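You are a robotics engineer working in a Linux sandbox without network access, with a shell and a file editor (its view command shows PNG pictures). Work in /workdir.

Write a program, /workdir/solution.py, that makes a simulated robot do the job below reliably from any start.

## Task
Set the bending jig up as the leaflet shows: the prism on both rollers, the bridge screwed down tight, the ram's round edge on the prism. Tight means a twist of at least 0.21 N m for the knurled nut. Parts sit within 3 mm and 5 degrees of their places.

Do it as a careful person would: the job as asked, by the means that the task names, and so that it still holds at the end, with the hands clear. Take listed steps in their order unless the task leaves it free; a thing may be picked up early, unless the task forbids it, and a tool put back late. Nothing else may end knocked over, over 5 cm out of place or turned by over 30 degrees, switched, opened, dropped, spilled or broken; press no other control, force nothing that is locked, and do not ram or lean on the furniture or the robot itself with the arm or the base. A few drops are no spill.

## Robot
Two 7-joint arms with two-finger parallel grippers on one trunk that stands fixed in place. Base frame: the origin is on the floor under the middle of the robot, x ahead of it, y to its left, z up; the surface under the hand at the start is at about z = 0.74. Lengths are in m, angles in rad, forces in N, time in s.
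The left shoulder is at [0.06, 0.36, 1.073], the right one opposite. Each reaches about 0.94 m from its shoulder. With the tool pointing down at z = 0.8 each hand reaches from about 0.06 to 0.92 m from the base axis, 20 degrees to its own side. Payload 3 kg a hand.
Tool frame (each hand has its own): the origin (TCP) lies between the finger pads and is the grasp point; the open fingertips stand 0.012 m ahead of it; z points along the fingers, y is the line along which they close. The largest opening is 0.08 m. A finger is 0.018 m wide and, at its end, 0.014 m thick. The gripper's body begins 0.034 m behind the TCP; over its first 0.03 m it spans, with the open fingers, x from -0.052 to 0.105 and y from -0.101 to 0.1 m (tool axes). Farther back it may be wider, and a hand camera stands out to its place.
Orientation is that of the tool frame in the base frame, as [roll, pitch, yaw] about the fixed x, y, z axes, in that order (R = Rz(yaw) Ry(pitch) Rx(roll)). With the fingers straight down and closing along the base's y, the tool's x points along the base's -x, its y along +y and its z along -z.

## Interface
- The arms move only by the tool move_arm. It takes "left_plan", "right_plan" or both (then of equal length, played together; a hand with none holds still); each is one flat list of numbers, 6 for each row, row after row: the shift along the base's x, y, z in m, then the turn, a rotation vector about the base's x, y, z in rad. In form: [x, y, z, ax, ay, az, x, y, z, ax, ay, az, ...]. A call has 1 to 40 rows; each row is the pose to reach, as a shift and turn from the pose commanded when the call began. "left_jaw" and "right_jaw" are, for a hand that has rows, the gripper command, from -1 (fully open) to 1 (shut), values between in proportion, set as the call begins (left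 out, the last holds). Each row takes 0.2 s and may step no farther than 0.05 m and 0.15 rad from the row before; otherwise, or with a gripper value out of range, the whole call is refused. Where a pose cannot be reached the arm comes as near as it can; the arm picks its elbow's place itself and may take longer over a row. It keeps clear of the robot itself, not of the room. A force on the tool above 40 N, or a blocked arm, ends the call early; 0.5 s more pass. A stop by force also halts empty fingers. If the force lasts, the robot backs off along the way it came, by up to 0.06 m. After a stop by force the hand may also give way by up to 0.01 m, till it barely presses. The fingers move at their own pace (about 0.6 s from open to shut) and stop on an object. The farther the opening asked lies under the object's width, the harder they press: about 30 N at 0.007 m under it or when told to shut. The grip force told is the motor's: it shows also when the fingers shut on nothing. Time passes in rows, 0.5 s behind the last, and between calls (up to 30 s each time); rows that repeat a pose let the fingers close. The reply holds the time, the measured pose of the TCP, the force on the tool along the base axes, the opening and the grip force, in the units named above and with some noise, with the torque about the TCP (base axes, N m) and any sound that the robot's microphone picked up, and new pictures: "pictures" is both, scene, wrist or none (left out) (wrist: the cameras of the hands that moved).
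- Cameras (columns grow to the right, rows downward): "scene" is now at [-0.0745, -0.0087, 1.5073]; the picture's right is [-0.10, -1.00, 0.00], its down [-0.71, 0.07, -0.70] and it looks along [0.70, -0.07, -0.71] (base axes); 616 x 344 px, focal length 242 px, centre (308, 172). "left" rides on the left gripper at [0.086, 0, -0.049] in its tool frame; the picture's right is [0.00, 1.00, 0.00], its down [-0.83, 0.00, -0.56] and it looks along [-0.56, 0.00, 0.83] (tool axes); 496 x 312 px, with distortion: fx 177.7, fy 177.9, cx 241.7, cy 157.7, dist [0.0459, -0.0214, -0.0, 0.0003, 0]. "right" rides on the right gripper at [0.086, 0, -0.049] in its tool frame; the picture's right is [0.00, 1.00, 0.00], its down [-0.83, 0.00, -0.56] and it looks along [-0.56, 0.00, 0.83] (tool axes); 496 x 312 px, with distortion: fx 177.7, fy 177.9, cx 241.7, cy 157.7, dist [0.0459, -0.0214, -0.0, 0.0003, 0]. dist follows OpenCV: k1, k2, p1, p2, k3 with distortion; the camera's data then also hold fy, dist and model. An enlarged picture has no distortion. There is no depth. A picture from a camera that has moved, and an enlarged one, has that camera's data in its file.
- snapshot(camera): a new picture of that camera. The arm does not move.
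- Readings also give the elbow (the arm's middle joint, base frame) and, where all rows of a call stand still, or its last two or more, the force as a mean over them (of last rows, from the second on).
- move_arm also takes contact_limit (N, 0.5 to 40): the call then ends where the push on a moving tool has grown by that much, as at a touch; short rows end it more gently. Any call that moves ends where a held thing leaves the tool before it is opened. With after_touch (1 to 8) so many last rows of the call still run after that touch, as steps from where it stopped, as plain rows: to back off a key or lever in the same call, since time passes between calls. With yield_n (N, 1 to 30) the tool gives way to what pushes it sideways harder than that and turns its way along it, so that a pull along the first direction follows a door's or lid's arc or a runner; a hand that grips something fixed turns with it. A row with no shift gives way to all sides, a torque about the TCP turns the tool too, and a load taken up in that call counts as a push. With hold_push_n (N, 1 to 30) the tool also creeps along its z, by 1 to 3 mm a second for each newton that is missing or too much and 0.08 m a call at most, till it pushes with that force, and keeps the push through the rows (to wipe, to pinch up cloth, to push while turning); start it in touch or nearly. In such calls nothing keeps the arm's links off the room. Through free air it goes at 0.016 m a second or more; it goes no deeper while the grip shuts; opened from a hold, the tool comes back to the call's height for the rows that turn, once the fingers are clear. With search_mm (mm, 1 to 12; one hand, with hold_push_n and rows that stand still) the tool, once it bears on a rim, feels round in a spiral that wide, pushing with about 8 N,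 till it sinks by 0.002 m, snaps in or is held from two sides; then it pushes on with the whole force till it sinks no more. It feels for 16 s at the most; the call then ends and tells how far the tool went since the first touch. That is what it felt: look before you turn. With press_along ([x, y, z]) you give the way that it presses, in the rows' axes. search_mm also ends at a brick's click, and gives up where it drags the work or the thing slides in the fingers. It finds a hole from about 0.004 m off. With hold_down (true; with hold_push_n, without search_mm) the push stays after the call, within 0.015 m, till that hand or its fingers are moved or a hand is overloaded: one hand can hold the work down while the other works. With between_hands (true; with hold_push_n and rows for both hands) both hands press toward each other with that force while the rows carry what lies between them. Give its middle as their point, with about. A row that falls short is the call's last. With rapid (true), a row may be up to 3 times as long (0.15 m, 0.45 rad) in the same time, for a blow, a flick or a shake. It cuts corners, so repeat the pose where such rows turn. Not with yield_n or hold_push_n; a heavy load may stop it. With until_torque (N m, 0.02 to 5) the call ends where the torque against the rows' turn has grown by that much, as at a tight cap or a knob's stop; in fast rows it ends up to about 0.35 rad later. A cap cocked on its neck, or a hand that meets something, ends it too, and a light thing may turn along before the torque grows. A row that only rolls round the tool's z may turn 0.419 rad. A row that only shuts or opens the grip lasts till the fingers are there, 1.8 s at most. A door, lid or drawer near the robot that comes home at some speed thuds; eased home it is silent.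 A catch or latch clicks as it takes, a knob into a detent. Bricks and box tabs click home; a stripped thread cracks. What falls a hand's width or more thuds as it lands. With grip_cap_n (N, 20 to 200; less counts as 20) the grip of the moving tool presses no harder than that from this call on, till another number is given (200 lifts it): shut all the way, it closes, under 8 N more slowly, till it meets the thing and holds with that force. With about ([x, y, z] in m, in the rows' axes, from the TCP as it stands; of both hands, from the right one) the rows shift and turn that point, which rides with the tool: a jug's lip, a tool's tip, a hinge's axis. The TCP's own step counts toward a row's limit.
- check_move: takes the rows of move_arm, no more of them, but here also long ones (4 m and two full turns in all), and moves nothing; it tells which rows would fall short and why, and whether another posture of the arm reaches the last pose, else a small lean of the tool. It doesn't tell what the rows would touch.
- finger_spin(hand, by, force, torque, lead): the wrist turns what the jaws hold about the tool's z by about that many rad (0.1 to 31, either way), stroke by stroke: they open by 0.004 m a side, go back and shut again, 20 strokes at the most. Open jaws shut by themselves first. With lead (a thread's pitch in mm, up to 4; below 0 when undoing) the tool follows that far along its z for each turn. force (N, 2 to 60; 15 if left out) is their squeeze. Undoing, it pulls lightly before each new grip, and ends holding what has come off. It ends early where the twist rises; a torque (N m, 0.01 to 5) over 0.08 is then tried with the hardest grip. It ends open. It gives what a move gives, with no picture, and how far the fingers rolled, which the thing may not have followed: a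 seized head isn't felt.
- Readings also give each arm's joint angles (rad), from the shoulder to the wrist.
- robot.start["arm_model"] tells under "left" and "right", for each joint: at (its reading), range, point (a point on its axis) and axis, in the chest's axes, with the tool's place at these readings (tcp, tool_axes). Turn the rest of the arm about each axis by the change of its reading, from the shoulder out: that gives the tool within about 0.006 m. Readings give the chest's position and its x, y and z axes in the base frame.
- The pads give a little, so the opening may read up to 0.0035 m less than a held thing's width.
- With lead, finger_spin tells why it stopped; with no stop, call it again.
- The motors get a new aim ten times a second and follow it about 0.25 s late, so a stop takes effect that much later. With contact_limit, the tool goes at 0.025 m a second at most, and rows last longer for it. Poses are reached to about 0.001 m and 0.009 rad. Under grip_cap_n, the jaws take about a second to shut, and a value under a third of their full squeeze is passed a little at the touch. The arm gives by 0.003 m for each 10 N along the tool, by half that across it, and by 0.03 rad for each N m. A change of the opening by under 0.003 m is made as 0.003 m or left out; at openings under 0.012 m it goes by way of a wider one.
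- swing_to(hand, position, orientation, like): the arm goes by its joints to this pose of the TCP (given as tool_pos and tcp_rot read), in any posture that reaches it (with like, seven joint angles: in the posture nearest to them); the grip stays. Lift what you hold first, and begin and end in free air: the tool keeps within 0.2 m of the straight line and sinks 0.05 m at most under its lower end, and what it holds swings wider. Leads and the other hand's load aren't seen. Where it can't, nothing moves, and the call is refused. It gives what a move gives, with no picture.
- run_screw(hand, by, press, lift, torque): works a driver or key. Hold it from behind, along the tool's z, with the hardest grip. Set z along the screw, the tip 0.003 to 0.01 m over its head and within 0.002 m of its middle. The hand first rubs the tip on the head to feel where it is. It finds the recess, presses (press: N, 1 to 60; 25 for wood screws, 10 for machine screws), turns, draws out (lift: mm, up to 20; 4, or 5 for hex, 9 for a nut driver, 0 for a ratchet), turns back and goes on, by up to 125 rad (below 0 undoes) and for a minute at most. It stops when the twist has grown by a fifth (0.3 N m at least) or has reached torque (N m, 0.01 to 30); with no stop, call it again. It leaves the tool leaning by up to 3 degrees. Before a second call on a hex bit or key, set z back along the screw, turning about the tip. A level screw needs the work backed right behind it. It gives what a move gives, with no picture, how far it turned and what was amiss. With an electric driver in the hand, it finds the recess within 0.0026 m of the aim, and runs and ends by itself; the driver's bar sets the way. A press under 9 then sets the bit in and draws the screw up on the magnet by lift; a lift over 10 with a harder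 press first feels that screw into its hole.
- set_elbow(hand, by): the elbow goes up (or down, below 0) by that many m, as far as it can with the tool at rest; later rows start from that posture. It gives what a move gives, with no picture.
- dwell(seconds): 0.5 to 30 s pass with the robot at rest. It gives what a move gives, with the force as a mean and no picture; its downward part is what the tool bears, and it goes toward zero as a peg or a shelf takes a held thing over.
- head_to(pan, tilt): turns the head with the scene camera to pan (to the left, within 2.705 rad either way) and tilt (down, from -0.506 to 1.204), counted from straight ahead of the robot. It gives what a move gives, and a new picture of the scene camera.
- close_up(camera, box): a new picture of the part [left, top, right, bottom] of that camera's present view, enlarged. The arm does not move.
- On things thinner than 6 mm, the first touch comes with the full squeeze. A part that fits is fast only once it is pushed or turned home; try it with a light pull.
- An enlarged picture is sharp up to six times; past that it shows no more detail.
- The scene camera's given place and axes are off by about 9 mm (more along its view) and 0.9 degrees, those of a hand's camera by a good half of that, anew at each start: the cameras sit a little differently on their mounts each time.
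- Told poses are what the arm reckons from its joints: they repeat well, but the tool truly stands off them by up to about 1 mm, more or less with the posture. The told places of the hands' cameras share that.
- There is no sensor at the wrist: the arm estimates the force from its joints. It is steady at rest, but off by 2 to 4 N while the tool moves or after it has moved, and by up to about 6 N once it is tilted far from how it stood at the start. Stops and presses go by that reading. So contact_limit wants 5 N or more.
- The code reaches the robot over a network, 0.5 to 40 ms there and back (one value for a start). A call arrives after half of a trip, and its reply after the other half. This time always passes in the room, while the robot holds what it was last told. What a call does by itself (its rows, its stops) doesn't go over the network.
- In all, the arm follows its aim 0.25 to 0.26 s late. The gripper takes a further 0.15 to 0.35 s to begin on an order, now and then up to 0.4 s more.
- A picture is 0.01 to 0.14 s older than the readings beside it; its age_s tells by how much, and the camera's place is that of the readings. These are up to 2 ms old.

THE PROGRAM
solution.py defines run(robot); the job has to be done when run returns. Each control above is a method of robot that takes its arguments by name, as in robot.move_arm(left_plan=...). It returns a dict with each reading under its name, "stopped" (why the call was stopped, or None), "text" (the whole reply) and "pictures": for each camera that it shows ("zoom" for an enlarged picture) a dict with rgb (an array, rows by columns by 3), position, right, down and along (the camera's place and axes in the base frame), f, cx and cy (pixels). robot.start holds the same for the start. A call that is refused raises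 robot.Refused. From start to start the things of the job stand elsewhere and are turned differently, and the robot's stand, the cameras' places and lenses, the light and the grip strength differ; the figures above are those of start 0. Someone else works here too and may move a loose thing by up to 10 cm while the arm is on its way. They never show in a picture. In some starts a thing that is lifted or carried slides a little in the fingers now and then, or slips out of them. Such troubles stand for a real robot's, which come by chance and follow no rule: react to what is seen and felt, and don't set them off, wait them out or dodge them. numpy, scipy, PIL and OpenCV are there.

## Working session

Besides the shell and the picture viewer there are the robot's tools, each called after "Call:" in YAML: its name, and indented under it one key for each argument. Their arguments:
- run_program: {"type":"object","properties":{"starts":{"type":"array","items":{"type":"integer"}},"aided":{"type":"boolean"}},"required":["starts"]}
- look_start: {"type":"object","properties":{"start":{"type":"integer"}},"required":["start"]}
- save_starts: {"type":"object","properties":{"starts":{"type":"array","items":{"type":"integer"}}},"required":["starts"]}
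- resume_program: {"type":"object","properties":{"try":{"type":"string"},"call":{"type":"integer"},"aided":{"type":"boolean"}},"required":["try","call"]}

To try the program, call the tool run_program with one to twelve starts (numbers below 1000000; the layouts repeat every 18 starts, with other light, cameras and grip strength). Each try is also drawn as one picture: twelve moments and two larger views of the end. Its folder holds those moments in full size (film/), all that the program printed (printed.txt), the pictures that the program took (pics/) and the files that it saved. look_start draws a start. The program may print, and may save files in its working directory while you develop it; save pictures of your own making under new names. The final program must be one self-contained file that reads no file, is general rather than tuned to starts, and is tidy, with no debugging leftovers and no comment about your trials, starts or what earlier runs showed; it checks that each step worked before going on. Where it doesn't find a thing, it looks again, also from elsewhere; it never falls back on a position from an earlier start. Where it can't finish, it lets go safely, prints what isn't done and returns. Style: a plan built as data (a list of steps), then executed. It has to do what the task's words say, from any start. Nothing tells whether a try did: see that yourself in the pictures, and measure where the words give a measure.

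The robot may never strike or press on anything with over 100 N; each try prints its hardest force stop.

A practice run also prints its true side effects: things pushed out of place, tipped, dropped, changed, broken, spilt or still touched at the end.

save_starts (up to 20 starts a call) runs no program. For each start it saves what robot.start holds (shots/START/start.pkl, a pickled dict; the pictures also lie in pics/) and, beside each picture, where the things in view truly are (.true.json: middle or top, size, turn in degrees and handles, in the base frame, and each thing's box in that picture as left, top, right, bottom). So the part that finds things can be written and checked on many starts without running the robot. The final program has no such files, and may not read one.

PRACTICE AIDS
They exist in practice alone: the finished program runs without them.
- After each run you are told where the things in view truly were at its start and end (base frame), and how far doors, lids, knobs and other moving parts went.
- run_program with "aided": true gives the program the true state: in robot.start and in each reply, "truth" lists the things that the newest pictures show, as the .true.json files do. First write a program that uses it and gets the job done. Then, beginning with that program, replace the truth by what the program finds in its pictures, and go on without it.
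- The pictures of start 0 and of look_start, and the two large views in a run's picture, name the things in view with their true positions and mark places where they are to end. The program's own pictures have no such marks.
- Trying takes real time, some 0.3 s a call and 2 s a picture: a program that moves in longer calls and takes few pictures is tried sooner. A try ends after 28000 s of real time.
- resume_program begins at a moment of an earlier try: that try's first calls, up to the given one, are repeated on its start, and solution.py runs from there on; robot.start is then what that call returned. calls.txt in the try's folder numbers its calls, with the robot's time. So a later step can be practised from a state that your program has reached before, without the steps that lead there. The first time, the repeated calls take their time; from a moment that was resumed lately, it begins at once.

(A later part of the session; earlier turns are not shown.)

```bash
cd /workdir && cat src/a_geom.py src/b_models.py
```

```text
import heapq
import itertools
from functools import cached_property, lru_cache
from typing import NamedTuple

import cv2
import numpy as np
from scipy.optimize import least_squares
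from scipy.spatial import ConvexHull
from scipy.spatial.transform import Rotation

HANDS = ("left", "right")
X, Y, Z = np.eye(3)
LEVEL = 0.74
RANGE = np.array([[0.2, -0.62], [1.12, 0.62]])
deg = np.radians


# ---------------------------------------------------------------- frames

def frame(p=(0, 0, 0), R=None):
    T = np.eye(4)
    T[:3, 3] = p
    if R is not None:
        T[:3, :3] = R
    return T


def rot(vector):
    return cv2.Rodrigues(np.asarray(vector, float))[0]


def rotvec(R):
    return Rotation.from_matrix(R[:3, :3]).as_rotvec()


def turn(axis, angle):
    return frame(R=rot(np.multiply(axis, angle)))


def shift(x=0.0, y=0.0, z=0.0):
    return frame((x, y, z))


def twist(v):
    return frame(v[:3], rot(v[3:]))


def inv(T):
    return frame(-T[:3, :3].T @ T[:3, 3], T[:3, :3].T)


def apply(T, points):
    return np.asarray(points, float) @ T[:3, :3].T + T[:3, 3]


def unit(v):
    return v / np.maximum(np.linalg.norm(v, axis=-1, keepdims=True), 1e-12)


def heading(v):
    return np.arctan2(v[1], v[0])


def angle_between(a, b):
    return np.arccos(np.clip(unit(a) @ unit(b), -1, 1))


def apart(A, B):
    """Distance and angle between two frames."""
    return np.linalg.norm(A[:3, 3] - B[:3, 3]), np.linalg.norm(rotvec(A[:3, :3] @ B[:3, :3].T))


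def between(A, B, s):
    w = rotvec(B[:3, :3] @ A[:3, :3].T)
    return frame(A[:3, 3] + s * (B[:3, 3] - A[:3, 3]), rot(s * w) @ A[:3, :3])


DOWN = frame(R=np.diag([-1.0, 1.0, -1.0]))


def tool_pose(p, yaw=0.0, lean=(0, 0, 0)):
    """The tool with its fingers down, leant by a rotation vector and then turned about the vertical."""
    return frame(p, rot(yaw * Z) @ rot(lean)) @ DOWN


def yaw_and_lean(T):
    R = (T @ DOWN)[:3, :3]
    lean = unit(np.cross(Z, R[:, 2])) * angle_between(Z, R[:, 2])
    yaw = heading((rot(-lean) @ R)[:, 0])
    return yaw, rot(-yaw * Z) @ lean


def line(A, B, step=0.04):
    distance, angle = apart(A, B)
    n = int(max(distance / step, angle / 0.13)) + 1
    return [between(A, B, (i + 1) / n) for i in range(n)]


def raised(T, z):
    return shift(z=z - T[2, 3]) @ T


# ---------------------------------------------------------------- shapes

def ring(radius, z, n=16):
    a = np.arange(n) * 2 * np.pi / n
    return np.c_[radius * np.cos(a), radius * np.sin(a), np.full(n, z)]


def corners(xs, ys, zs):
    return np.array(list(itertools.product(xs, ys, zs)), float)


class Shape:
    """Convex solids, which hide and collide, and the lines that a camera sees of them."""

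    def __init__(self):
        self.solids, self.tips, self.lines, self.seams, self.circles, self.cones = [], [], [], [], [], []

    def solid(self, points, drawn=True):
        hull = ConvexHull(points)
        _, first, face = np.unique(np.round(hull.equations, 5) + 0.0, axis=0, return_index=True,
                                   return_inverse=True)
        self.solids.append((hull.equations[first], hull.points[hull.simplices]))
        self.tips.append(hull.points[hull.vertices])
        for i, (corner, others) in enumerate(zip(hull.simplices, hull.neighbors)):
            for k, j in enumerate(others):
                ends, normals = hull.points[np.delete(corner, k)], hull.equations[[i, j], :3]
                if drawn and j > i and normals[0] @ normals[1] < 0.8:
                    self.lines.append(ends)
                elif drawn and j > i and normals[0] @ normals[1] < 0.999:
                    self.seams.append((ends, normals))
        return self

    def box(self, xs, ys, zs, drawn=True):
        return self.solid(corners(xs, ys, zs), drawn)

    def round(self, profile, at=np.eye(4), drawn=True, rims=None):
        """A convex solid of revolution about the z of `at`, from (radius, z) pairs."""
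        self.solid(apply(at, np.vstack([ring(r, z) for r, z in profile])), False)
        if drawn:
            self.circles += [(at, r, z) for i, (r, z) in enumerate(profile) if rims is None or i in rims]
            self.cones += [(at, a[0], a[1], b[1]) for a, b in zip(profile, profile[1:]) if a[0] == b[0]]
        return self

    def circle(self, radius, z, at=np.eye(4)):
        self.circles.append((at, radius, z))
        return self

    def polyline(self, points):
        self.lines += [np.array(pair, float) for pair in zip(points, points[1:])]
        return self

    @cached_property
    def vertices(self):
        return np.vstack(self.tips)

    @cached_property
    def bounds(self):
        return np.array([self.vertices.min(axis=0), self.vertices.max(axis=0)])

    @cached_property
    def middle(self):
        return self.bounds.mean(axis=0)

    @cached_property
    def hull(self):
        return corners(*self.bounds.T)

    @cached_property
    def planes(self):
        sizes = [len(p) for p, _ in self.solids]
        return np.vstack([p for p, _ in self.solids]), np.cumsum([0] + sizes[:-1])

    @cached_property
    def skin(self):
        """Points all over the surface."""
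        points, step = [], max(0.003, np.ptp(self.bounds, axis=0).max() / 50)
        for a, b, c in np.vstack([t for _, t in self.solids]):
            a, b, c = max(((a, b, c), (b, c, a), (c, a, b)), key=lambda t: -np.linalg.norm(t[1] - t[2]))
            nu, nv = (int(np.linalg.norm(d) / step * 1.5) + 2 for d in (b - a, c - b))
            u, v = np.mgrid[0:1:nu * 1j, 0:1:nv * 1j].reshape(2, -1, 1)
            points.append(a + u * (b - a) + u * v * (c - b))
        points = np.vstack(points)
        return np.vstack([self.vertices, points[np.unique(np.round(points / step), axis=0, return_index=True)[1]]])

    def distance(self, points):
        """A lower bound of each point's distance; below zero inside."""
        planes, starts = self.planes
        return np.maximum.reduceat(points @ planes[:, :3].T + planes[:, 3], starts, axis=1).min(axis=1)

    def hides(self, eye, points, inset=0.0004):
        """Which points have a solid between them and the eye."""
        planes, starts = self.planes
        near = planes[:, :3] @ eye + planes[:, 3] + inset
        far = points @ planes[:, :3].T + planes[:, 3] + inset
        t = near / np.where(near == far, 1e-12, near - far)
        enter = np.where(near > 0, np.where(far > 0, 2.0, t), 0.0)
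        leave = np.where((near <= 0) & (far > 0), t, 1.0)
        return (np.maximum.reduceat(enter, starts, axis=1) < np.minimum.reduceat(leave, starts, axis=1)).any(axis=1)

    def outline(self, eye, step):
        """Points and directions of the lines that are seen from the eye."""
        lines, points, ways = list(self.lines), [], []
        lines += [ends for ends, normals in self.seams if np.prod(normals @ (eye - ends[0])) < 0]
        for at, r, z0, z1 in self.cones:
            e = apply(inv(at), eye)
            spread = np.arccos(min(1.0, r / max(np.hypot(e[0], e[1]), 1e-9)))
            for a in (heading(e) - spread, heading(e) + spread):
                lines.append(apply(at, [[r * np.cos(a), r * np.sin(a), z] for z in (z0, z1)]))
        for a, b in lines:
            n = int(np.linalg.norm(b - a) / step)
            points.append(a + (b - a) * (np.arange(n)[:, None] + 0.5) / max(n, 1))
            ways.append(np.tile(unit(b - a), (n, 1)))
        for at, r, z in self.circles:
            rim = ring(r, z, max(6, int(2 * np.pi * r / step)))
            points.append(apply(at, rim))
            ways.append(unit(np.cross(Z, rim)) @ at[:3, :3].T)
        points, ways = np.vstack(points), np.vstack(ways)
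        seen = ~self.hides(eye, points) if self.solids else np.ones(len(points), bool)
        return points[seen], ways[seen]


# ---------------------------------------------------------------- pictures

class Mount:
    """How a camera truly sits, against its told place, and the tint that it gives the table."""

    def __init__(self):
        self.pose, self.table = np.eye(4), np.zeros(3)


class View:
    """A picture with its camera's geometry."""

    def __init__(self, picture, mount):
        self.rgb = np.asarray(picture["rgb"])
        self.smooth = cv2.GaussianBlur(self.rgb.astype(np.float32), (0, 0), 0.7)
        axes = np.column_stack([picture[k] for k in ("right", "down", "along")])
        self.told = frame(picture["position"], Rotation.from_matrix(axes).as_matrix())
        self.mount, self.tool, self.hand = mount, None, []
        self.focal = np.array([picture["f"], picture.get("fy", picture["f"])])
        self.centre = np.array([picture["cx"], picture["cy"]]) - 0.5
        self.dist = picture.get("dist", (0.0, 0.0))[:2]
        self.size = np.array(self.rgb.shape[1::-1])

    @property
    def pose(self):
        return self.told @ self.mount.pose

    def project(self, points):
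        q = apply(inv(self.pose), points)
        xy = q[..., :2] / np.maximum(q[..., 2:], 1e-3)
        r2 = np.minimum((xy ** 2).sum(axis=-1, keepdims=True), 3.0)
        return xy * (1 + self.dist[0] * r2 + self.dist[1] * r2 ** 2) * self.focal + self.centre

    def rays(self, pixels):
        bent = xy = (np.asarray(pixels, float) - self.centre) / self.focal
        for _ in range(6):
            r2 = np.minimum((xy ** 2).sum(axis=-1, keepdims=True), 3.0)
            xy = bent / (1 + self.dist[0] * r2 + self.dist[1] * r2 ** 2)
        return np.concatenate([xy, np.ones_like(xy[..., :1])], axis=-1) @ self.pose[:3, :3].T

    def on_level(self, pixels, z):
        rays, eye = self.rays(pixels), self.pose[:3, 3]
        return eye + rays * (z - eye[2]) / np.minimum(rays[..., 2:], -1e-3)

    def inside(self, pixels, border=2):
        return ((pixels > border) & (pixels < self.size - 1 - border)).all(axis=-1)

    def tints(self, pixels):
        """Red and blue against green, and brightness: all as logarithms, and against the table's."""
        light = np.log(self.sample(pixels) + 2)
        return light @ np.array([[1, 0, 1 / 3], [-1, -1, 1 / 3], [0, 1, 1 / 3]]) - self.mount.table

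    def pixel_size(self, point):
        return max(apply(inv(self.pose), point)[2], 0.03) / self.focal[0]

    def sample(self, pixels, image=None):
        flat = pixels.astype(np.float32).reshape(len(pixels), -1, 2)
        image = self.smooth if image is None else image
        values = cv2.remap(image, flat, None, cv2.INTER_LINEAR, borderMode=cv2.BORDER_REPLICATE)
        return values.reshape(pixels.shape[:-1] + image.shape[2:])


class Camera:
    def __init__(self, robot, name):
        self.robot, self.name, self.mount = robot, name, Mount()
        self.whole = View(robot.start["pictures"][name], self.mount)
        pixels = self.whole.project(corners(np.linspace(*RANGE[:, 0], 60), np.linspace(*RANGE[:, 1], 100), (LEVEL,)))
        tints = self.whole.tints(pixels[self.whole.inside(pixels)])
        pallor = tints[:, 0] + tints[:, 1]
        self.mount.table = np.median(tints[pallor < np.percentile(pallor, 15) + 0.05], axis=0)

    def take(self, points=None, told=None):
        """A new picture: all that the camera sees, or enlarged round the points."""
        if points is None:
            return View(self.robot.snapshot(camera=self.name)["pictures"][self.name], self.mount)
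        if told is not None:
            self.whole.told = told
        full = self.whole.size
        pixels = np.clip(self.whole.project(points), 0, full)
        size = full * np.clip(((np.ptp(pixels, axis=0) + 8) / full).max(), 1 / 5, 1)
        corner = np.clip((pixels.min(axis=0) + pixels.max(axis=0) - size) / 2, 0, full - size)
        box = [int(round(v)) for v in (*corner, *(corner + size))]
        return View(self.robot.close_up(camera=self.name, box=box)["pictures"]["zoom"], self.mount)


class Thing:
    def __init__(self, kind, shape, pose):
        self.kind, self.shape, self.pose = kind, shape, pose
        self.seat, self.views = None, []

    @property
    def place(self):
        return self.pose[:3, 3]

    @property
    def middle(self):
        return apply(self.pose, self.shape.middle)

    @property
    def hull(self):
        return apply(self.pose, self.shape.hull)

    def at(self, pose):
        return Thing(self.kind, self.shape, pose)

    def distance(self, points):
        return self.shape.distance(apply(inv(self.pose), points))

    def hides(self, eye, points, inset=-0.001):
        back = inv(self.pose)
        return self.shape.hides(apply(back, eye), apply(back, points), inset)


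class Seated(Thing):
    """A part that sits in the jig, and so goes with it."""

    def __init__(self, kind, jig, seat):
        self.kind, self.shape, self.jig, self.seat = kind, SHAPES[kind], jig, seat

    @property
    def pose(self):
        return self.jig.pose @ self.seat


class Edges:
    """A thing's lines in a view, and the picture's steps of colour across them."""

    def __init__(self, view, thing, reach, screens=(), spacing=5):
        self.view, self.thing = view, thing
        eye = view.pose[:3, 3]
        self.scale = view.pixel_size(thing.place)
        points, ways = thing.shape.outline(apply(inv(thing.pose), eye), spacing * self.scale)
        world = apply(thing.pose, points)
        pixels = view.project(world)
        along = view.project(apply(thing.pose, points + 1e-4 * ways)) - pixels
        keep = view.inside(pixels, 3) & (np.linalg.norm(along, axis=1) > 0.25e-4 / self.scale)
        if thing.kind == "ram":
            keep &= world[:, 2] > LEVEL + 0.008  # steel mirrors the table, so its lowest lines don't show
        for screen in screens:
            if screen is not thing and keep.any():
                keep[keep] = ~screen.hides(eye, world[keep])
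        self.points, self.pixels, along = points[keep], pixels[keep], unit(along[keep])
        self.normals = along[:, ::-1] * (1, -1)
        self.reach = int(np.clip(reach / self.scale, 3, 120))
        self.steps = np.zeros((0, 2 * self.reach + 1))
        if keep.any():
            across = np.arange(-self.reach - 1, self.reach + 2)[None, :, None] * self.normals[:, None]
            colour = sum(view.sample(self.pixels[:, None] + across + k * along[:, None]) for k in (-1.5, 0, 1.5)) / 3
            light = 40 + colour.mean(axis=2)
            change = np.linalg.norm(colour[:, 2:] - colour[:, :-2], axis=2) / light[:, 1:-1]
            self.steps = change / (change + 0.1)

    def offsets(self):
        """How far each line has moved across itself since the picture was sampled, in pixels."""
        moved = self.view.project(apply(self.thing.pose, self.points)) - self.pixels
        return (moved * self.normals).sum(axis=1)

    def nearest(self, offsets, width):
        """The likeliest step near each offset, and its weight."""
        s = self.steps
        peak = (s[:, 1:-1] >= s[:, :-2]) & (s[:, 1:-1] > s[:, 2:]) & (s[:, 1:-1] > 0.25)
        bend = np.minimum(s[:, :-2] - 2 * s[:, 1:-1] + s[:, 2:], -1e-6)
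        where = np.arange(1 - self.reach, self.reach) + np.clip(0.5 * (s[:, :-2] - s[:, 2:]) / bend, -0.5, 0.5)
        weight = peak * s[:, 1:-1] ** 2 / (1 + ((where - offsets[:, None]) / width) ** 2) ** 2
        best = np.arange(len(s)), weight.argmax(axis=1)
        return where[best], weight[best]

    def support(self):
        """The share of the lines that the picture bears out."""
        if not len(self.points):
            return 0.0
        offsets, width = self.offsets(), max(1.2, 0.0005 / self.scale)
        where, weight = self.nearest(offsets, width)
        return float(np.mean((weight > 0) & (np.abs(where - offsets) < width)))


class Freedom:
    """Ways in which a pose may change: twists in the frame `about`, scaled to what is expected."""

    def __init__(self, owner, spread, about=None):
        self.owner, self.first = owner, owner.pose.copy()
        self.about = self.first if about is None else about
        self.twists = np.diag(np.asarray(spread, float))[np.flatnonzero(spread)]
        self.value = np.zeros(len(self.twists))

    def set(self, value):
        self.value = np.array(value, float)
        self.owner.pose = self.about @ twist(self.value @ self.twists) @ inv(self.about) @ self.first


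def slopes(edges, freedoms):
    """The offsets of all lines, and how they change with each freedom."""
    base, columns = np.concatenate([e.offsets() for e in edges]), []
    for freedom in freedoms:
        value = freedom.value
        for step in 0.01 * np.eye(len(value)):
            freedom.set(value + step)
            columns.append((np.concatenate([e.offsets() for e in edges]) - base) / 0.01)
        freedom.set(value)
    return base, np.column_stack(columns)


def fit(pairs, freedoms, widths=(0.002, 0.001, 0.0005, 0.0003)):
    """Moves the poses till the lines of each (view, thing, screens) lie on the picture's; gives their support."""
    for width in widths:
        edges = [Edges(view, thing, 3 * width, screens) for view, thing, screens in pairs]
        used = [e for e in edges if len(e.points)]
        for _ in range(4 if used else 0):
            base, J = slopes(used, freedoms)
            parts = np.split(base, np.cumsum([len(e.points) for e in used])[:-1])
            found = [e.nearest(o, max(0.8, width / e.scale)) for e, o in zip(used, parts)]
            where, weight = (np.concatenate(v) for v in zip(*found))
            value = np.concatenate([f.value for f in freedoms])
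            JW = J.T * weight * 0.1
            value += np.linalg.solve(JW @ J + np.eye(len(value)), JW @ (where - base) - value)
            for f, v in zip(freedoms, np.split(value, np.cumsum([len(f.value) for f in freedoms])[:-1])):
                f.set(v)
    return [e.support() for e in edges]


# ---------------------------------------------------------------- the things of the job
# Each lies in its own frame with z up from its underside. The jig's x runs along the prism, its y along the bridge.

POST_Y, SPAN_X = 0.048, 0.05
ROLLER_Z, PRISM_Z, BRIDGE_Z, NUT_Z, RAM_Z, STUD_Z = 0.0348, 0.0445, 0.1043, 0.1223, 0.0845, 0.14
CAMERA = frame((0.086, 0, -0.0485), rot(-0.5975 * Y) @ rot(np.pi / 2 * Z))


def rectangle(x, y, z):
    return [(-x, -y, z), (x, -y, z), (x, y, z), (-x, y, z), (-x, -y, z)]


def jig_shape():
    s = Shape().box((-0.095, 0.095), (-0.065, 0.065), (0, 0.016))
    for k in (-1, 1):
        post, x = shift(y=k * POST_Y), k * SPAN_X
        s.round([(0.0089, 0.016), (0.0089, BRIDGE_Z)], post, rims=[1])
        s.round([(0.005, BRIDGE_Z), (0.005, 0.1213)], post, rims=[0])
        s.round([(0.004, 0.1213), (0.004, 0.138), (0.003, STUD_Z)], post, rims=[2])
        s.box((x - 0.004, x + 0.004), (-0.024, 0.024), (0.016, 0.034))
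        for j in (-1, 1):
            s.box((x - 0.011, x + 0.011), (j * 0.0308, j * 0.034), (0.016, 0.042))
            s.box((x - 0.011, x + 0.011), (j * 0.024, j * 0.0308), (0.016, 0.034))
            for i in (-1, 1):
                s.box((x + i * 0.0056, x + i * 0.011), (j * 0.024, j * 0.0308), (0.034, 0.042))
        for px, py in ((0.072, 0.024), (0.072, -0.024), (0.084, 0)):
            s.round([(0.003, 0.016), (0.003, 0.0527), (0.0012, 0.0543)], shift(k * px, py), rims=[1])
    return s


def board_shape():
    s = Shape().box((-0.07, 0.07), (-0.075, 0.075), (0, 0.0078))
    for y in (-0.057, -0.013):
        s.box((-0.055, 0.055), (y - 0.003, y + 0.003), (0.0078, 0.0157))
        for x in (-0.038, -0.022, 0.022, 0.038):
            s.box((x - 0.002, x + 0.002), (y - 0.003, y + 0.003), (0.0157, 0.02), drawn=False)
    for x in (-0.03, 0.03):
        s.round([(0.003, 0.0078), (0.003, 0.015)], shift(x, 0.045))
    return s


def bridge_shape():
    s = Shape().box((-0.016, 0.016), (-0.063, 0.063), (0, 0.018))
    for z in (0, 0.018):
        s.polyline(rectangle(0.008, 0.0226, z)).circle(0.0054, z, shift(y=POST_Y)).circle(0.0054, z, shift(y=-POST_Y))
    return s


def ram_shape():
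    nose = [(0.005 * np.cos(a), 0.005 - 0.005 * np.sin(a)) for a in np.linspace(0.2, np.pi / 2, 5)]
    side = [(k * x, z) for x, z in [(0.0068, 0.062), (0.0068, 0.012)] + nose for k in (-1, 1)]
    s = Shape().solid(np.array([(x, y, z) for x, z in side for y in (-0.0218, 0.0218)]))
    return s.round([(0.012, 0.062), (0.012, 0.0743), (0.009, 0.0773)])


def nut_shape():
    s = Shape().round([(0.0138, 0.005), (0.0138, 0.015)]).round([(0.008, 0), (0.008, 0.005)], rims=[0])
    return s.circle(0.0042, 0.015).circle(0.0042, 0)


SHAPES = {
    "jig": jig_shape(),
    "board": board_shape(),
    "holder": Shape().box((-0.025, 0.025), (-0.04, 0.04), (0, 0.028)).polyline(rectangle(0.008, 0.023, 0.028)),
    "leaflet": Shape().solid(np.vstack([corners((-0.21, 0.21), (-0.094, 0.094), (0,)),
                                        corners((-0.21, 0.21), (0,), (0.265,))])),
    "roller": Shape().round([(0.005, -0.03), (0.005, 0.03)], shift(z=0.005) @ turn(X, np.pi / 2)),
    "prism": Shape().box((-0.08, 0.08), (-0.02, 0.02), (0, 0.04)),
    "bridge": bridge_shape(),
    "nut": nut_shape(),
    "ram": ram_shape(),
}


def body_shape():
    """The gripper without its fingers, in the tool's frame."""
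    s = Shape().solid(np.vstack([corners((-0.016, 0.016), (-0.095, 0.095), (-0.034,)),
                                 corners((-0.02, 0.02), (-0.101, 0.101), (-0.04, -0.1))]), False)
    s.box((-0.052, -0.028), (-0.016, 0.016), (-0.081, -0.044), False)
    s.solid(apply(CAMERA, corners((-0.015, 0.015), (-0.014, 0.014), (-0.028, 0.002))), False)
    s.solid(np.vstack([corners((0.025,), (-0.006, 0.006), (-0.104, -0.088)),
                       corners((0.08,), (-0.006, 0.006), (-0.08, -0.064))]), False)
    s.round([(0.032, -0.11), (0.032, -0.09)], drawn=False).round([(0.045, -0.19), (0.045, -0.11)], drawn=False)
    return s.box((-0.022, 0.022), (-0.104, 0.104), (-0.14, -0.1), False)


@lru_cache(64)
def finger_shape(gap):
    """Both fingers at an opening; the lines are the dark pads' edges that the hand's camera sees."""
    s, g = Shape(), gap / 2
    for k in (-1, 1):
        s.box((-0.0088, 0.0088), (k * g, k * (g + 0.0142)), (-0.0055, 0.012), False)
        s.solid(np.vstack([corners((-0.0088, 0.0088), (k * (g + 0.007), k * (g + 0.0142)), (-0.0055,)),
                           corners((-0.0105, 0.0105), (k * (g + 0.01), k * (g + 0.026)), (-0.023, -0.034))]), False)
        inner, outer = k * (g + 0.002), k * (g + 0.0097)
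        s.polyline([(0.0088, inner, 0.012), (0.0088, outer, 0.012), (0.0088, outer, -0.0055), (0.0088, inner, -0.0055)])
        s.polyline([(-0.0088, inner, -0.0055), (-0.0088, k * (g + 0.007), -0.0055)])
    return s


BODY = body_shape()


class Handling(NamedTuple):
    """How a part is held and put in."""
    holds: list  # points between the pads, each with the line along which they close and the part's width there
    makeshifts: list  # more of them, only good for moving it on the table
    presses: list  # points over which fingertips may bear on it to slide it
    alike: list  # the turns that leave the part as it was
    back: float  # how far the tool's origin stays behind the point that is held
    entry: float  # how high over its seat it is clear of the jig
    release: float = 0.0  # how high over its seat it is let go
    press: float = 0.004  # how much farther the hand goes to feel it bear
    rest: float = 0.0  # how high over its seat it then stays

    @property
    def rise(self):
        return self.entry - self.release + 0.012


def spins(axis, step, through=(0, 0, 0)):
    return np.array([frame(through) @ turn(axis, a) @ inv(frame(through)) for a in deg(np.arange(0, 360, step))])


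def products(first, second):
    return (np.asarray(first)[:, None] @ np.asarray(second)[None]).reshape(-1, 4, 4)


HANDLING = {
    "roller": Handling(holds=[((0, 0, 0.005), T[:3, 0], 0.01) for T in spins(Y, 10)[:18]], makeshifts=[],
                       presses=[(0, 0, 0.005)], alike=products(spins(Z, 180), spins(Y, 10, (0, 0, 0.005))),
                       back=0.0085, entry=0.013),
    "prism": Handling(holds=[((x, 0, 0.02), Y, 0.04) for x in (-0.031, 0.031)], makeshifts=[((0, 0, 0.02), Y, 0.04)],
                      presses=corners((0, -0.045, 0.045), (0,), (0.02,)), alike=spins(Z, 180),
                      back=0.008, entry=0.016),
    "bridge": Handling(holds=[((0, y, 0.009), X, 0.032) for y in (0, -0.012, 0.012)],
                       makeshifts=[((0, y, 0.009), X, 0.032) for y in (-0.03, 0.03)],
                       presses=corners((0,), (-0.034, 0.034), (0.009,)), alike=spins(Z, 180),
                       back=0.007, entry=0.041),
    "nut": Handling(holds=[((0, 0, 0.01), T[:3, 0], 0.0276) for T in spins(Z, 15)[:12]], makeshifts=[],
                    presses=[(0, 0, 0.01)], alike=spins(Z, 15),
                    back=0.005, entry=0.0225, release=0.0082, rest=0.0075),
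    "ram": Handling(holds=[((0, 0, 0.0608), Y, 0.0436)], makeshifts=[((0, 0, z), Y, 0.0436) for z in (0.025, 0.042)],
                    presses=corners((0,), (0, -0.01, 0.01), (0.033,)), alike=spins(Z, 180),
                    back=0.0035, entry=0.044, release=0.0035, press=0.0),
}
```

```bash
cd /workdir && cat src/c_find.py src/d_arm.py
```

```text
# ---------------------------------------------------------------- finding things

TINTS = {"table": (0, 0, -0.1), "grey": (0.135, 0.075, -0.1), "dark": (0.115, 0.1, -0.7),
         "wood": (0.31, -0.18, -0.35), "brass": (0.28, -0.42, -0.4), "blue": (-0.1, 0.29, -0.5)}
COLOURS = {"jig": {"dark"}, "leaflet": set(TINTS) - {"table"}, "board": {"wood"}, "holder": {"wood"},
           "prism": {"grey"}, "bridge": {"blue"}, "nut": {"brass"}, "ram": {"grey", "dark"},
           "roller": {"grey", "dark"}, "fingers": {"grey", "dark"}}
ON_TABLE, LOOSE = (0.005, 0.005, 0, 0, 0, 0.15), (0.003, 0.003, 0.003, 0.25, 0.25, 0.25)
WIDE, CLOSE = (0.004, 0.003, 0.002, 0.001, 0.0007), (0.0025, 0.0015, 0.001, 0.0005, 0.0003)


def lying(kind, pose=np.eye(4)):
    """The pose moved so that the thing's middle is over the origin and its lowest point at zero."""
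    shape = SHAPES[kind]
    return shift(*-apply(pose, shape.middle)[:2], -apply(pose, shape.vertices)[:, 2].min()) @ pose


# The ways in which each thing rests on a level top, each with the turns about the vertical that look different.
HALF_ROUND, ALL_ROUND = deg(np.arange(0, 180, 7.5)), deg(np.arange(0, 360, 7.5))
LIES = {kind: [(lying(kind), HALF_ROUND)] for kind in SHAPES}
LIES["leaflet"] = [(lying("leaflet"), deg(np.arange(45, 136, 3)))]
LIES["board"] = [(lying("board"), ALL_ROUND)]
LIES["nut"] = [(lying("nut"), [0.0])] + [(lying("nut", turn(Y, deg(a))), ALL_ROUND[::2]) for a in (25, 50)]
LIES["ram"] = [(lying("ram", turn(Y, deg(84.4))), ALL_ROUND)]


def around(point, reach):
    return np.array([point[:2] - reach, point[:2] + reach])


class Chart:
    """A view's colours laid out on a level plane."""

    def __init__(self, view, z, area, step):
        self.eye, self.z, self.low, self.step = view.pose[:3, 3], z, area[0], step
        x, y = np.meshgrid(*(np.arange(a, b, step) for a, b in area.T))
        self.points = np.dstack([x, y, np.full_like(x, z)])
        pixels = view.project(self.points)
        self.seen = view.inside(pixels, 1)
        off = (view.tints(pixels)[:, :, None] - np.array(list(TINTS.values()))) / (0.05, 0.05, 0.22)
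        likely = np.exp(-0.5 * np.minimum((off ** 2).sum(axis=-1), 100))
        self.shares = dict(zip(TINTS, np.moveaxis(likely / likely.sum(axis=-1, keepdims=True), -1, 0) * self.seen))

    def cover(self, thing, floor, ceiling, low, size):
        """The cells that a thing covers as seen from the eye, counting what of it lies between two heights."""
        mask = np.zeros(size, np.float32)
        for tips in thing.shape.tips:
            p = apply(thing.pose, tips)
            if p[:, 2].max() > floor:
                drop = self.eye[2] - np.clip(p[:, 2:], floor, min(ceiling, self.eye[2] - 0.005))
                flat = self.eye[:2] + (p[:, :2] - self.eye[:2]) * (self.eye[2] - self.z) / drop
                cells = np.clip((flat - low) / self.step, -3e4, 3e4)
                cv2.fillConvexPoly(mask, cv2.convexHull(np.int32(cells * 16)), 1, shift=4)
        return mask

    def template(self, thing, low, size):
        """Weights that give one for the thing's colour all within its silhouette and none on the rim round it."""
        bottom = thing.hull[:, 2].min()
        floor = thing.middle[2] if thing.kind in ("ram", "roller") else bottom
        inside = self.cover(thing, floor, bottom + 0.042 if thing.kind in ("jig", "leaflet") else np.inf, low, size)
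        rim = cv2.dilate(inside, np.ones((9, 9))) - inside
        return inside / max(inside.sum(), 1) - rim / max(rim.sum(), 1)

    def evidence(self, kind, screens):
        """How surely each cell has the colour of a kind, and the same with the hidden cells left open."""
        share, hidden = sum(self.shares[colour] for colour in COLOURS[kind]), ~self.seen
        for screen in screens:
            covered = cv2.dilate(self.cover(screen, self.z, np.inf, self.low, share.shape), np.ones((3, 3))) > 0
            hidden |= covered
            if COLOURS[kind] & (COLOURS[screen.kind] | ({"grey"} if screen.kind == "jig" else set())):
                share = share * ~covered
        return np.float32(share), np.float32(np.maximum(share, 0.4 * hidden))


def cell_size(thing):
    return np.clip(np.sqrt(np.sort(np.ptp(thing.shape.bounds, axis=0))[1:].prod()) / 24, 0.0012, 0.005)


def table_top(view):
    """The low and high corners of the table's top, within the arms' range."""
    chart = Chart(view, LEVEL, RANGE, 0.008)
    green = cv2.morphologyEx(np.uint8(chart.shares["table"] > 0.5), cv2.MORPH_OPEN, np.ones((7, 7)))
    return np.percentile(chart.points[green > 0][:, :2], [2, 98], axis=0)


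def matches(view, kind, lie, yaws, area, screens):
    """Poses of a thing on the table whose silhouette fits the view's colours."""
    thing = Thing(kind, SHAPES[kind], shift(z=LEVEL) @ lie)
    span, step = np.ptp(thing.hull, axis=0), cell_size(thing)
    chart = Chart(view, min(thing.middle[2], LEVEL + 0.02), area, step)
    share, evidence = chart.evidence(kind, screens)
    half = int((0.55 * np.hypot(*span[:2]) + min(span[2], 0.04)) / step) + 5
    play, found = int(0.4 * span[:2].max() / step) + 2, []
    padded = cv2.copyMakeBorder(evidence, *[half + play] * 4, cv2.BORDER_CONSTANT, value=0.4)
    mass = cv2.GaussianBlur(share, (0, 0), 0.3 * np.sqrt(span[0] * span[1]) / step)
    for _ in range(5):
        _, peak, _, (i, j) = cv2.minMaxLoc(mass)
        if peak < 0.15:
            break
        cv2.circle(mass, (i, j), int(0.6 * span[:2].max() / step), 0, -1)
        seed, window, row = chart.points[j, i, :2], padded[j:, i:][:2 * (half + play) + 1, :2 * (half + play) + 1], []
        for yaw in yaws:
            pose = shift(*seed) @ turn(Z, yaw) @ thing.pose
            template = chart.template(thing.at(pose), seed - half * step, (2 * half + 1,) * 2)
            _, score, _, at = cv2.minMaxLoc(cv2.matchTemplate(window, template, cv2.TM_CCORR))
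            row.append((score, thing.at(shift(*(np.array(at) - play) * step) @ pose)))
        peaks = [m for k, m in enumerate(row) if m[0] >= max(0.25, *(row[(k + d) % len(row)][0] for d in range(-2, 3)))]
        found += [match for _, match in sorted(peaks, key=lambda m: -m[0])[:4]]
    return found


def likeness(view, thing, others):
    """How well the colours in and round a thing's silhouette bear it out, up to one."""
    area = around(thing.middle, 0.6 * np.linalg.norm(np.ptp(thing.shape.bounds, axis=0)) + 0.03)
    chart = Chart(view, min(thing.middle[2], thing.hull[:, 2].min() + 0.02), area, cell_size(thing))
    evidence = chart.evidence(thing.kind, others + view.hand)[1]
    return float((chart.template(thing, chart.low, evidence.shape) * evidence).sum())


def settle(thing, eye, others):
    """Moves a small thing along the line of sight, from the table up to the board or the jig if it lies over one."""
    way = eye - thing.middle
    for other in others:
        height = {("nut", "board"): 0.0078, ("roller", "board"): 0.0157, ("nut", "jig"): 0.016}.get(
            (thing.kind, other.kind))
        if height:
            pose = shift(*way * height / way[2]) @ thing.pose
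            if (np.abs(apply(inv(other.pose), thing.at(pose).middle)) < other.shape.bounds[1])[:2].all():
                thing.pose = pose


def refine(thing, views, others, spread, starts=1, about=None, widths=(0.003, 0.0015, 0.0007), marks=()):
    """Fits a thing, and marks that go with it, to the views from some starts within the spread; gives the supports."""
    freedom, results = Freedom(thing, spread, frame(thing.middle) if about is None else about), []
    pairs = [(view, mark, others + view.hand) for view in views for mark in (thing, *marks)]
    for k, start in enumerate(np.random.default_rng(0).uniform(-1, 1, (starts, len(freedom.value)))):
        freedom.set(start * (k > 0))
        support = fit(pairs, [freedom], widths)
        results.append((np.mean(support) - 0.004 * freedom.value @ freedom.value, freedom.value, support))
        if min(support) > 0.9 or (k == 0 and max(support) < 0.2):
            break
    _, value, support = max(results, key=lambda r: r[0])
    freedom.set(value)
    return support


def search(view, kind, others, area, guesses=()):
    """The things of a kind that a view shows in an area, each with a merit up to two, the likeliest first."""
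    found, tries = [], [(-0.06, guess.at(guess.pose)) for guess in guesses]
    for k, (lie, yaws) in enumerate(LIES[kind]):
        for thing in matches(view, kind, lie, yaws, area, others + view.hand):
            settle(thing, view.pose[:3, 3], others)
            tries.append((0.08 * (k > 0), thing))
    for doubt, thing in tries:
        support = refine(thing, [view], others, LOOSE if doubt > 0 else ON_TABLE, 3)[0]
        found.append((support + likeness(view, thing, others) - doubt, thing))
    found.sort(key=lambda m: -m[0])
    size = np.ptp(SHAPES[kind].bounds, axis=0).max()
    return [(merit, t) for k, (merit, t) in enumerate(found)
            if all(np.linalg.norm(t.middle - u.middle) > 0.6 * size for _, u in found[:k])]


def calibrate(views, jig, others, fixed):
    """Finds how a camera sits, and unless it is fixed where the jig stands, from views of it; gives their support."""
    sightings = []
    for view in views:
        for _, seen in search(view, "jig", others, around(jig.place, 0.17))[:1]:
            seen.pose = seen.pose @ turn(Z, np.pi * (seen.pose[:3, 0] @ jig.pose[:3, 0] < 0))
            if refine(seen, [view], others, (0.006, 0.006, 0.012, 0.015, 0.015, 0.08), 8, widths=WIDE)[0] > 0.55:
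                sightings.append((view, view.project(seen.hull) / view.focal))
    if not sightings:
        return [0.0]
    freedoms = [Freedom(views[0].mount, (0.004, 0.004, 0.008, 0.008, 0.008, 0.008)),
                Freedom(jig, np.multiply((0.02, 0.02, 0, 0, 0, 0.05), 0.01 if fixed else 1))]

    def misses(value):
        freedoms[0].set(value[:6])
        freedoms[1].set(value[6:])
        return np.concatenate([value] + [(v.project(jig.hull) / v.focal - p).ravel() / 0.003 for v, p in sightings])

    misses(least_squares(misses, np.zeros(9), loss="soft_l1").x)
    pairs = [(view, jig, others + view.hand) for view in views]
    pads = [(view, part, ()) for view in views for part in view.hand]
    fit(pairs, freedoms, WIDE[-3:])
    return fit(pairs + pads, freedoms, CLOSE)[:len(pairs)]


# ---------------------------------------------------------------- the arm's links

class Chain:
    """An arm's joints, from the model that the robot tells."""

    def __init__(self, start, hand):
        model = start["arm_model"][hand]
        chest = frame(start["chest position"], np.transpose(start["chest axes"]))
        self.at = np.array(model["at"], float)
        self.low, self.high = np.transpose(model["range"])
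        self.axes = unit(np.array(model["axis"], float)) @ chest[:3, :3].T
        self.points = apply(chest, model["point"])
        self.tool = chest @ frame(model["tcp"], Rotation.from_matrix(np.transpose(model["tool_axes"])).as_matrix())
        self.shoulder = self.points[1]
        elbow, wrist, flange = self.points[3], self.points[5], apply(self.tool, -0.207 * Z)
        back = self.axes[4] * np.sign(self.axes[4] @ (elbow - wrist))
        balls = [(3, elbow, 0.085), (5, flange, 0.055), (5, wrist, 0.055), (5, apply(self.tool, -0.24 * Z), 0.05)]
        balls += [(4, wrist + s * back, 0.065) for s in (0.17, 0.24, 0.31)]
        balls += [(4, wrist + s * back + k * self.axes[5], 0.05) for s in (0, 0.08) for k in (-0.07, 0.07)]
        self.links, self.centres, self.radii = (np.array(v) for v in zip(*balls))

    def moves(self, q):
        """How each link has moved from the model's posture."""
        moves, T = [], np.eye(4)
        for axis, point, angle in zip(self.axes, self.points, q - self.at):
            R = rot(axis * angle)
            T = T @ frame(point - R @ point, R)
            moves.append(T)
        return np.array(moves)

    def pose(self, q):
        return self.moves(q)[-1] @ self.tool

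    def balls(self, q):
        moves = self.moves(q)[self.links]
        return np.einsum("nij,nj->ni", moves[:, :3, :3], self.centres) + moves[:, :3, 3]

    def slack(self, q):
        return np.minimum(q - self.low, self.high - q)

    def solve(self, q, goal, rounds=12, ease=0.0):
        """The joints nearest to q for a pose of the tool, or None; `ease` draws them away from their stops."""
        q = np.array(q, float)
        for i in range(rounds):
            moves = self.moves(q)
            T = moves[-1] @ self.tool
            error = np.r_[goal[:3, 3] - T[:3, 3], 0.3 * cv2.Rodrigues(goal[:3, :3] @ T[:3, :3].T)[0].ravel()]
            easing = ease and i < rounds - 8
            if np.linalg.norm(error) < 2e-4 and not easing:
                return q
            axes = np.einsum("nij,nj->ni", moves[:, :3, :3], self.axes)
            points = np.einsum("nij,nj->ni", moves[:, :3, :3], self.points) + moves[:, :3, 3]
            J = np.hstack([np.cross(axes, T[:3, 3] - points), 0.3 * axes]).T
            drift = ease * (np.exp(2 * (self.low - q)) - np.exp(2 * (q - self.high))) if easing else np.zeros(7)
            for _ in range(2):
                step = drift + J.T @ np.linalg.solve(J @ J.T + 1e-4 * np.eye(6), error - J @ drift)
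                stuck = (self.slack(q) < 1e-6) & (self.slack(q + step) < 0)
                if not stuck.any():
                    break
                J[:, stuck] = 0
            q = np.clip(q + step / max(1, np.abs(step).max() / 0.4), self.low, self.high)
        return None

    def follow(self, q, poses):
        """The joints along a row of poses, or None where the arm can't keep to it."""
        path = []
        for pose in poses:
            last, q = q, self.solve(q, pose)
            if q is None or np.abs(q - last).max() > 0.6:
                return None
            path.append(q)
        return path

    def eased(self, q, pose):
        """Joints for the same pose that lie farther from their stops, or None."""
        return self.solve(q, pose, rounds=60, ease=0.5)

    def span(self, poses):
        """How far from the shoulder the wrist has to be, at the least."""
        way = poses[..., :3, 3] - self.shoulder
        along = (way * poses[..., :3, 2]).sum(axis=-1)
        return np.hypot(along - 0.207, np.linalg.norm(np.cross(way, poses[..., :3, 2]), axis=-1) - 0.088)


# ---------------------------------------------------------------- keeping clear

class Room:
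    """The table's top and the things that are known on it."""

    def __init__(self):
        self.area, self.things, self.jig = RANGE, [], None

    def loose(self, kind):
        return [t for t in self.things if t.kind == kind and t.seat is None]

    def besides(self, thing):
        return [t for t in self.things if t is not thing]

    def taken(self, thing, skip=None):
        """Whether another of its kind is already known to lie there."""
        return any(t.kind == thing.kind and np.linalg.norm(t.middle - thing.middle) < 0.015 for t in self.besides(skip))

    def seated(self, kind):
        return [t for t in self.things if t.kind == kind and t.seat is not None]

    def swap(self, thing, new):
        self.things[self.things.index(thing)] = new
        return new

    def clearance(self, tool, parts, skip=(), most=0.02):
        """How near the parts that ride with the tool come to the table and the things."""
        for part in parts:
            pose = tool @ part.pose
            tips, (low, high) = apply(pose, part.shape.vertices), part.shape.bounds
            most = min(most, tips[:, 2].min() - LEVEL)
            for thing in self.things:
                T, berth = inv(pose) @ thing.pose, 0.005 * (thing.kind == "leaflet")
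                hull, reach = apply(T, thing.shape.hull), most + berth
                if thing in skip or (hull.min(axis=0) > high + reach).any() or (hull.max(axis=0) < low - reach).any():
                    continue
                points = apply(T, thing.shape.skin)
                points = points[((points > low - reach) & (points < high + reach)).all(axis=1)]
                if len(points):
                    most = min(most, part.shape.distance(points).min() - berth, thing.distance(tips).min() - berth)
                if most < 0:
                    return most
        return most

    def admits(self, chain, q):
        """Whether the arm's links keep off the table, the things and the sides."""
        centres, radii = chain.balls(q), chain.radii + 0.01
        if (centres[:, 2] - radii < LEVEL).any() or (np.abs(centres[:, 1]) + radii > 0.7).any():
            return False
        return all((thing.distance(centres) > radii).all() for thing in self.things)

    def follow(self, chain, q, poses):
        """The joints at the end of a row of poses, or None where the arm can't keep to it with room to spare."""
        path = chain.follow(q, poses)
        fine = path and all(chain.slack(p).min() > 0.03 and p[3] > 0.62 and self.admits(chain, p) for p in path)
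        return path[-1] if fine else None


def hand_parts(gap, load=None):
    """What rides with the tool, in its frame."""
    parts = [Thing("hand", BODY, np.eye(4)), Thing("fingers", finger_shape(round(gap, 4)), np.eye(4))]
    return parts + [load] * (load is not None)


def glide(A, B, extra_turns):
    """Poses from A to B that turn about the vertical the short way round, and by some full turns more."""
    (yaw, lean), (yaw_b, lean_b) = yaw_and_lean(A), yaw_and_lean(B)
    by = (yaw_b - yaw + np.pi) % (2 * np.pi) - np.pi + 2 * np.pi * extra_turns
    n = int(max(apart(A, B)[0] / 0.04, np.hypot(by, 1.2 * np.linalg.norm(lean_b - lean)) / 0.125)) + 1
    return [tool_pose(A[:3, 3] + s * (B[:3, 3] - A[:3, 3]), yaw + s * by, lean + s * (lean_b - lean))
            for s in np.arange(1, n + 1) / n]


def route(room, chain, q, start, goal, parts):
    """A way up, across and down that keeps clear, with the joints at its end; None if there is none."""
    def clear(poses, margin):
        return all(room.clearance(T, parts, most=margin) >= margin for T in poses)

    def high(poses):
        return all(apply(T @ p.pose, p.shape.vertices)[:, 2].min() > LEVEL + 0.05 for T in poses for p in parts)

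    lowest = max(start[2, 3], goal[2, 3])
    for z in [lowest] + [z for z in LEVEL + np.array([0.1, 0.15, 0.2, 0.25, 0.31]) if z > lowest + 0.01]:
        A, B = raised(start, z), raised(goal, z)
        up, descent = (line(start, A) if z > start[2, 3] else []), (line(B, goal, 0.02) if z > goal[2, 3] else [])
        if not (high([A, B]) and clear([A, B], 0.01)):
            continue
        top = room.follow(chain, q, up) if up else q
        if top is None or not clear(descent, 0.002):
            return None
        for inward in (0, 0.12):
            for turns in sorted((0, -1, 1), key=lambda k: len(glide(A, B, k)))[:2]:
                across = glide(A, B, turns)
                bulge = inward * np.sin(np.linspace(0, np.pi, len(across) + 1)[1:])
                across = [shift(-b) @ T for b, T in zip(bulge, across)]
                across = [T for P, Q in zip([A] + across, across) for T in line(P, Q, 0.048)]
                end = room.follow(chain, top, across + descent)
                if end is not None and high(across) and clear(across, 0.01):
                    return up + across + descent, end
    return None


# ---------------------------------------------------------------- driving an arm

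class Trouble(Exception):
    """A step didn't come out as meant."""


class Arm:
    def __init__(self, robot, hand, room):
        self.robot, self.hand, self.room = robot, hand, room
        self.chain, self.camera = Chain(robot.start, hand), Camera(robot, hand)
        self.side = 1 if hand == "left" else -1
        self.rest = tool_pose((0.42, 0.5 * self.side, LEVEL + 0.28))
        self.bias, self.jig, self.load, self.width = np.zeros(3), None, None, 0.0
        self.note(robot.start)
        self.aim = self.reading

    def note(self, reply):
        told = {key[len(self.hand) + 1:]: value for key, value in reply.items() if key.startswith(self.hand)}
        self.reading = frame(told["tool_pos"], Rotation.from_euler("xyz", told["tcp_rot"]).as_matrix())
        self.q, self.gap, self.stop = np.array(told["joint angles"]), told["finger_gap"], reply["stopped"]
        self.force, self.torque = np.array(told["wrist_force"]), np.array(told["torque"])

    @property
    def pose(self):
        return frame(self.bias) @ self.reading

    @property
    def wanted(self):
        return frame(self.bias) @ self.aim

    @property
    def holds(self):
        return self.gap > self.width - 0.006

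    def move(self, poses, gap=None, **options):
        """Plays the poses as rows; tells whether the last one was reached."""
        poses = [frame(-self.bias) @ T for T in poses]
        if gap is not None:
            options[self.hand + "_jaw"] = float(np.clip(1 - gap / 0.04, -1, 1))
        if apart(self.aim, poses[0])[0] > 0.045 or apart(self.aim, poses[0])[1] > 0.14:
            poses = line(self.aim, poses[0])[:-1] + poses
        for i in range(0, len(poses), 40):
            start, some = self.aim, poses[i:i + 40]
            rows = np.array([np.r_[T[:3, 3] - start[:3, 3], rotvec(T[:3, :3] @ start[:3, :3].T)] for T in some])
            for last, row in zip(rows[:, 3:], rows[1:, 3:]):
                if last @ row < -4:
                    row -= 2 * np.pi * unit(row)
            self.note(self.robot.move_arm(**{self.hand + "_plan": np.ravel(rows).tolist()}, **options))
            self.aim = some[-1]
            if self.stop and "on the row's line" in self.stop:
                way = unit(self.aim[:3, 3] - start[:3, 3])
                self.aim = frame(way * (way @ (self.reading - self.aim)[:3, 3])) @ self.aim
            distance, angle = apart(self.aim, self.reading)
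            if distance > 0.0025 or angle > 0.025 or (self.stop and "measured one" in self.stop):
                self.aim = self.reading
            if self.stop or distance > 0.006 or angle > 0.06:
                return False
        return True

    def go(self, goal, step=0.02, seen=None, **options):
        """Goes straight to the goal; told where the tool was seen to be, it makes up for that too."""
        goal = goal if seen is None else goal @ inv(seen) @ self.wanted
        return self.move(line(self.wanted, goal, step), **options)

    def jaws(self, gap):
        """Opens or shuts the fingers, and waits for them."""
        self.move([self.wanted], gap)

    def travel(self, goal, gap=None):
        """Goes up, across and down to the goal, with what the hand holds."""
        for fresh in (False, True):
            way = route(self.room, self.chain, self.q, self.pose, goal, hand_parts(max(self.gap, gap or 0), self.load))
            if way:
                if not self.move(way[0] + [goal], gap):
                    raise Trouble(f"the {self.hand} arm stopped on its way ({self.stop})")
                return
            if not fresh:
                self.relax()
        raise Trouble(f"the {self.hand} arm has no clear way")

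    def relax(self):
        """Brings the joints away from their stops, with the tool in free air."""
        pose = raised(self.pose, max(self.pose[2, 3], LEVEL + 0.22))
        self.move(line(self.pose, pose), contact_limit=15)
        q = self.chain.eased(self.q, pose)
        if q is not None:
            angles = Rotation.from_matrix(pose[:3, :3]).as_euler("xyz")
            try:
                self.note(self.robot.swing_to(hand=self.hand, position=pose[:3, 3].tolist(),
                                              orientation=angles.tolist(), like=q.tolist()))
                self.aim = self.reading
            except self.robot.Refused:
                pass

    def park(self):
        if apart(self.pose, self.rest)[0] > 0.02:
            self.travel(self.rest)

    def look(self, points=None):
        """A picture of the hand's camera, which also tells the tool's place more truly than the readings do."""
        view = self.camera.take(points, self.pose @ CAMERA)
        tool = view.told @ inv(CAMERA)
        view.hand = [p.at(tool) for p in hand_parts(self.gap)[1:]]
        self.bias += (0.5 if self.bias.any() else 1) * (tool[:3, 3] - self.pose[:3, 3])
        view.tool = tool
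        return view
```

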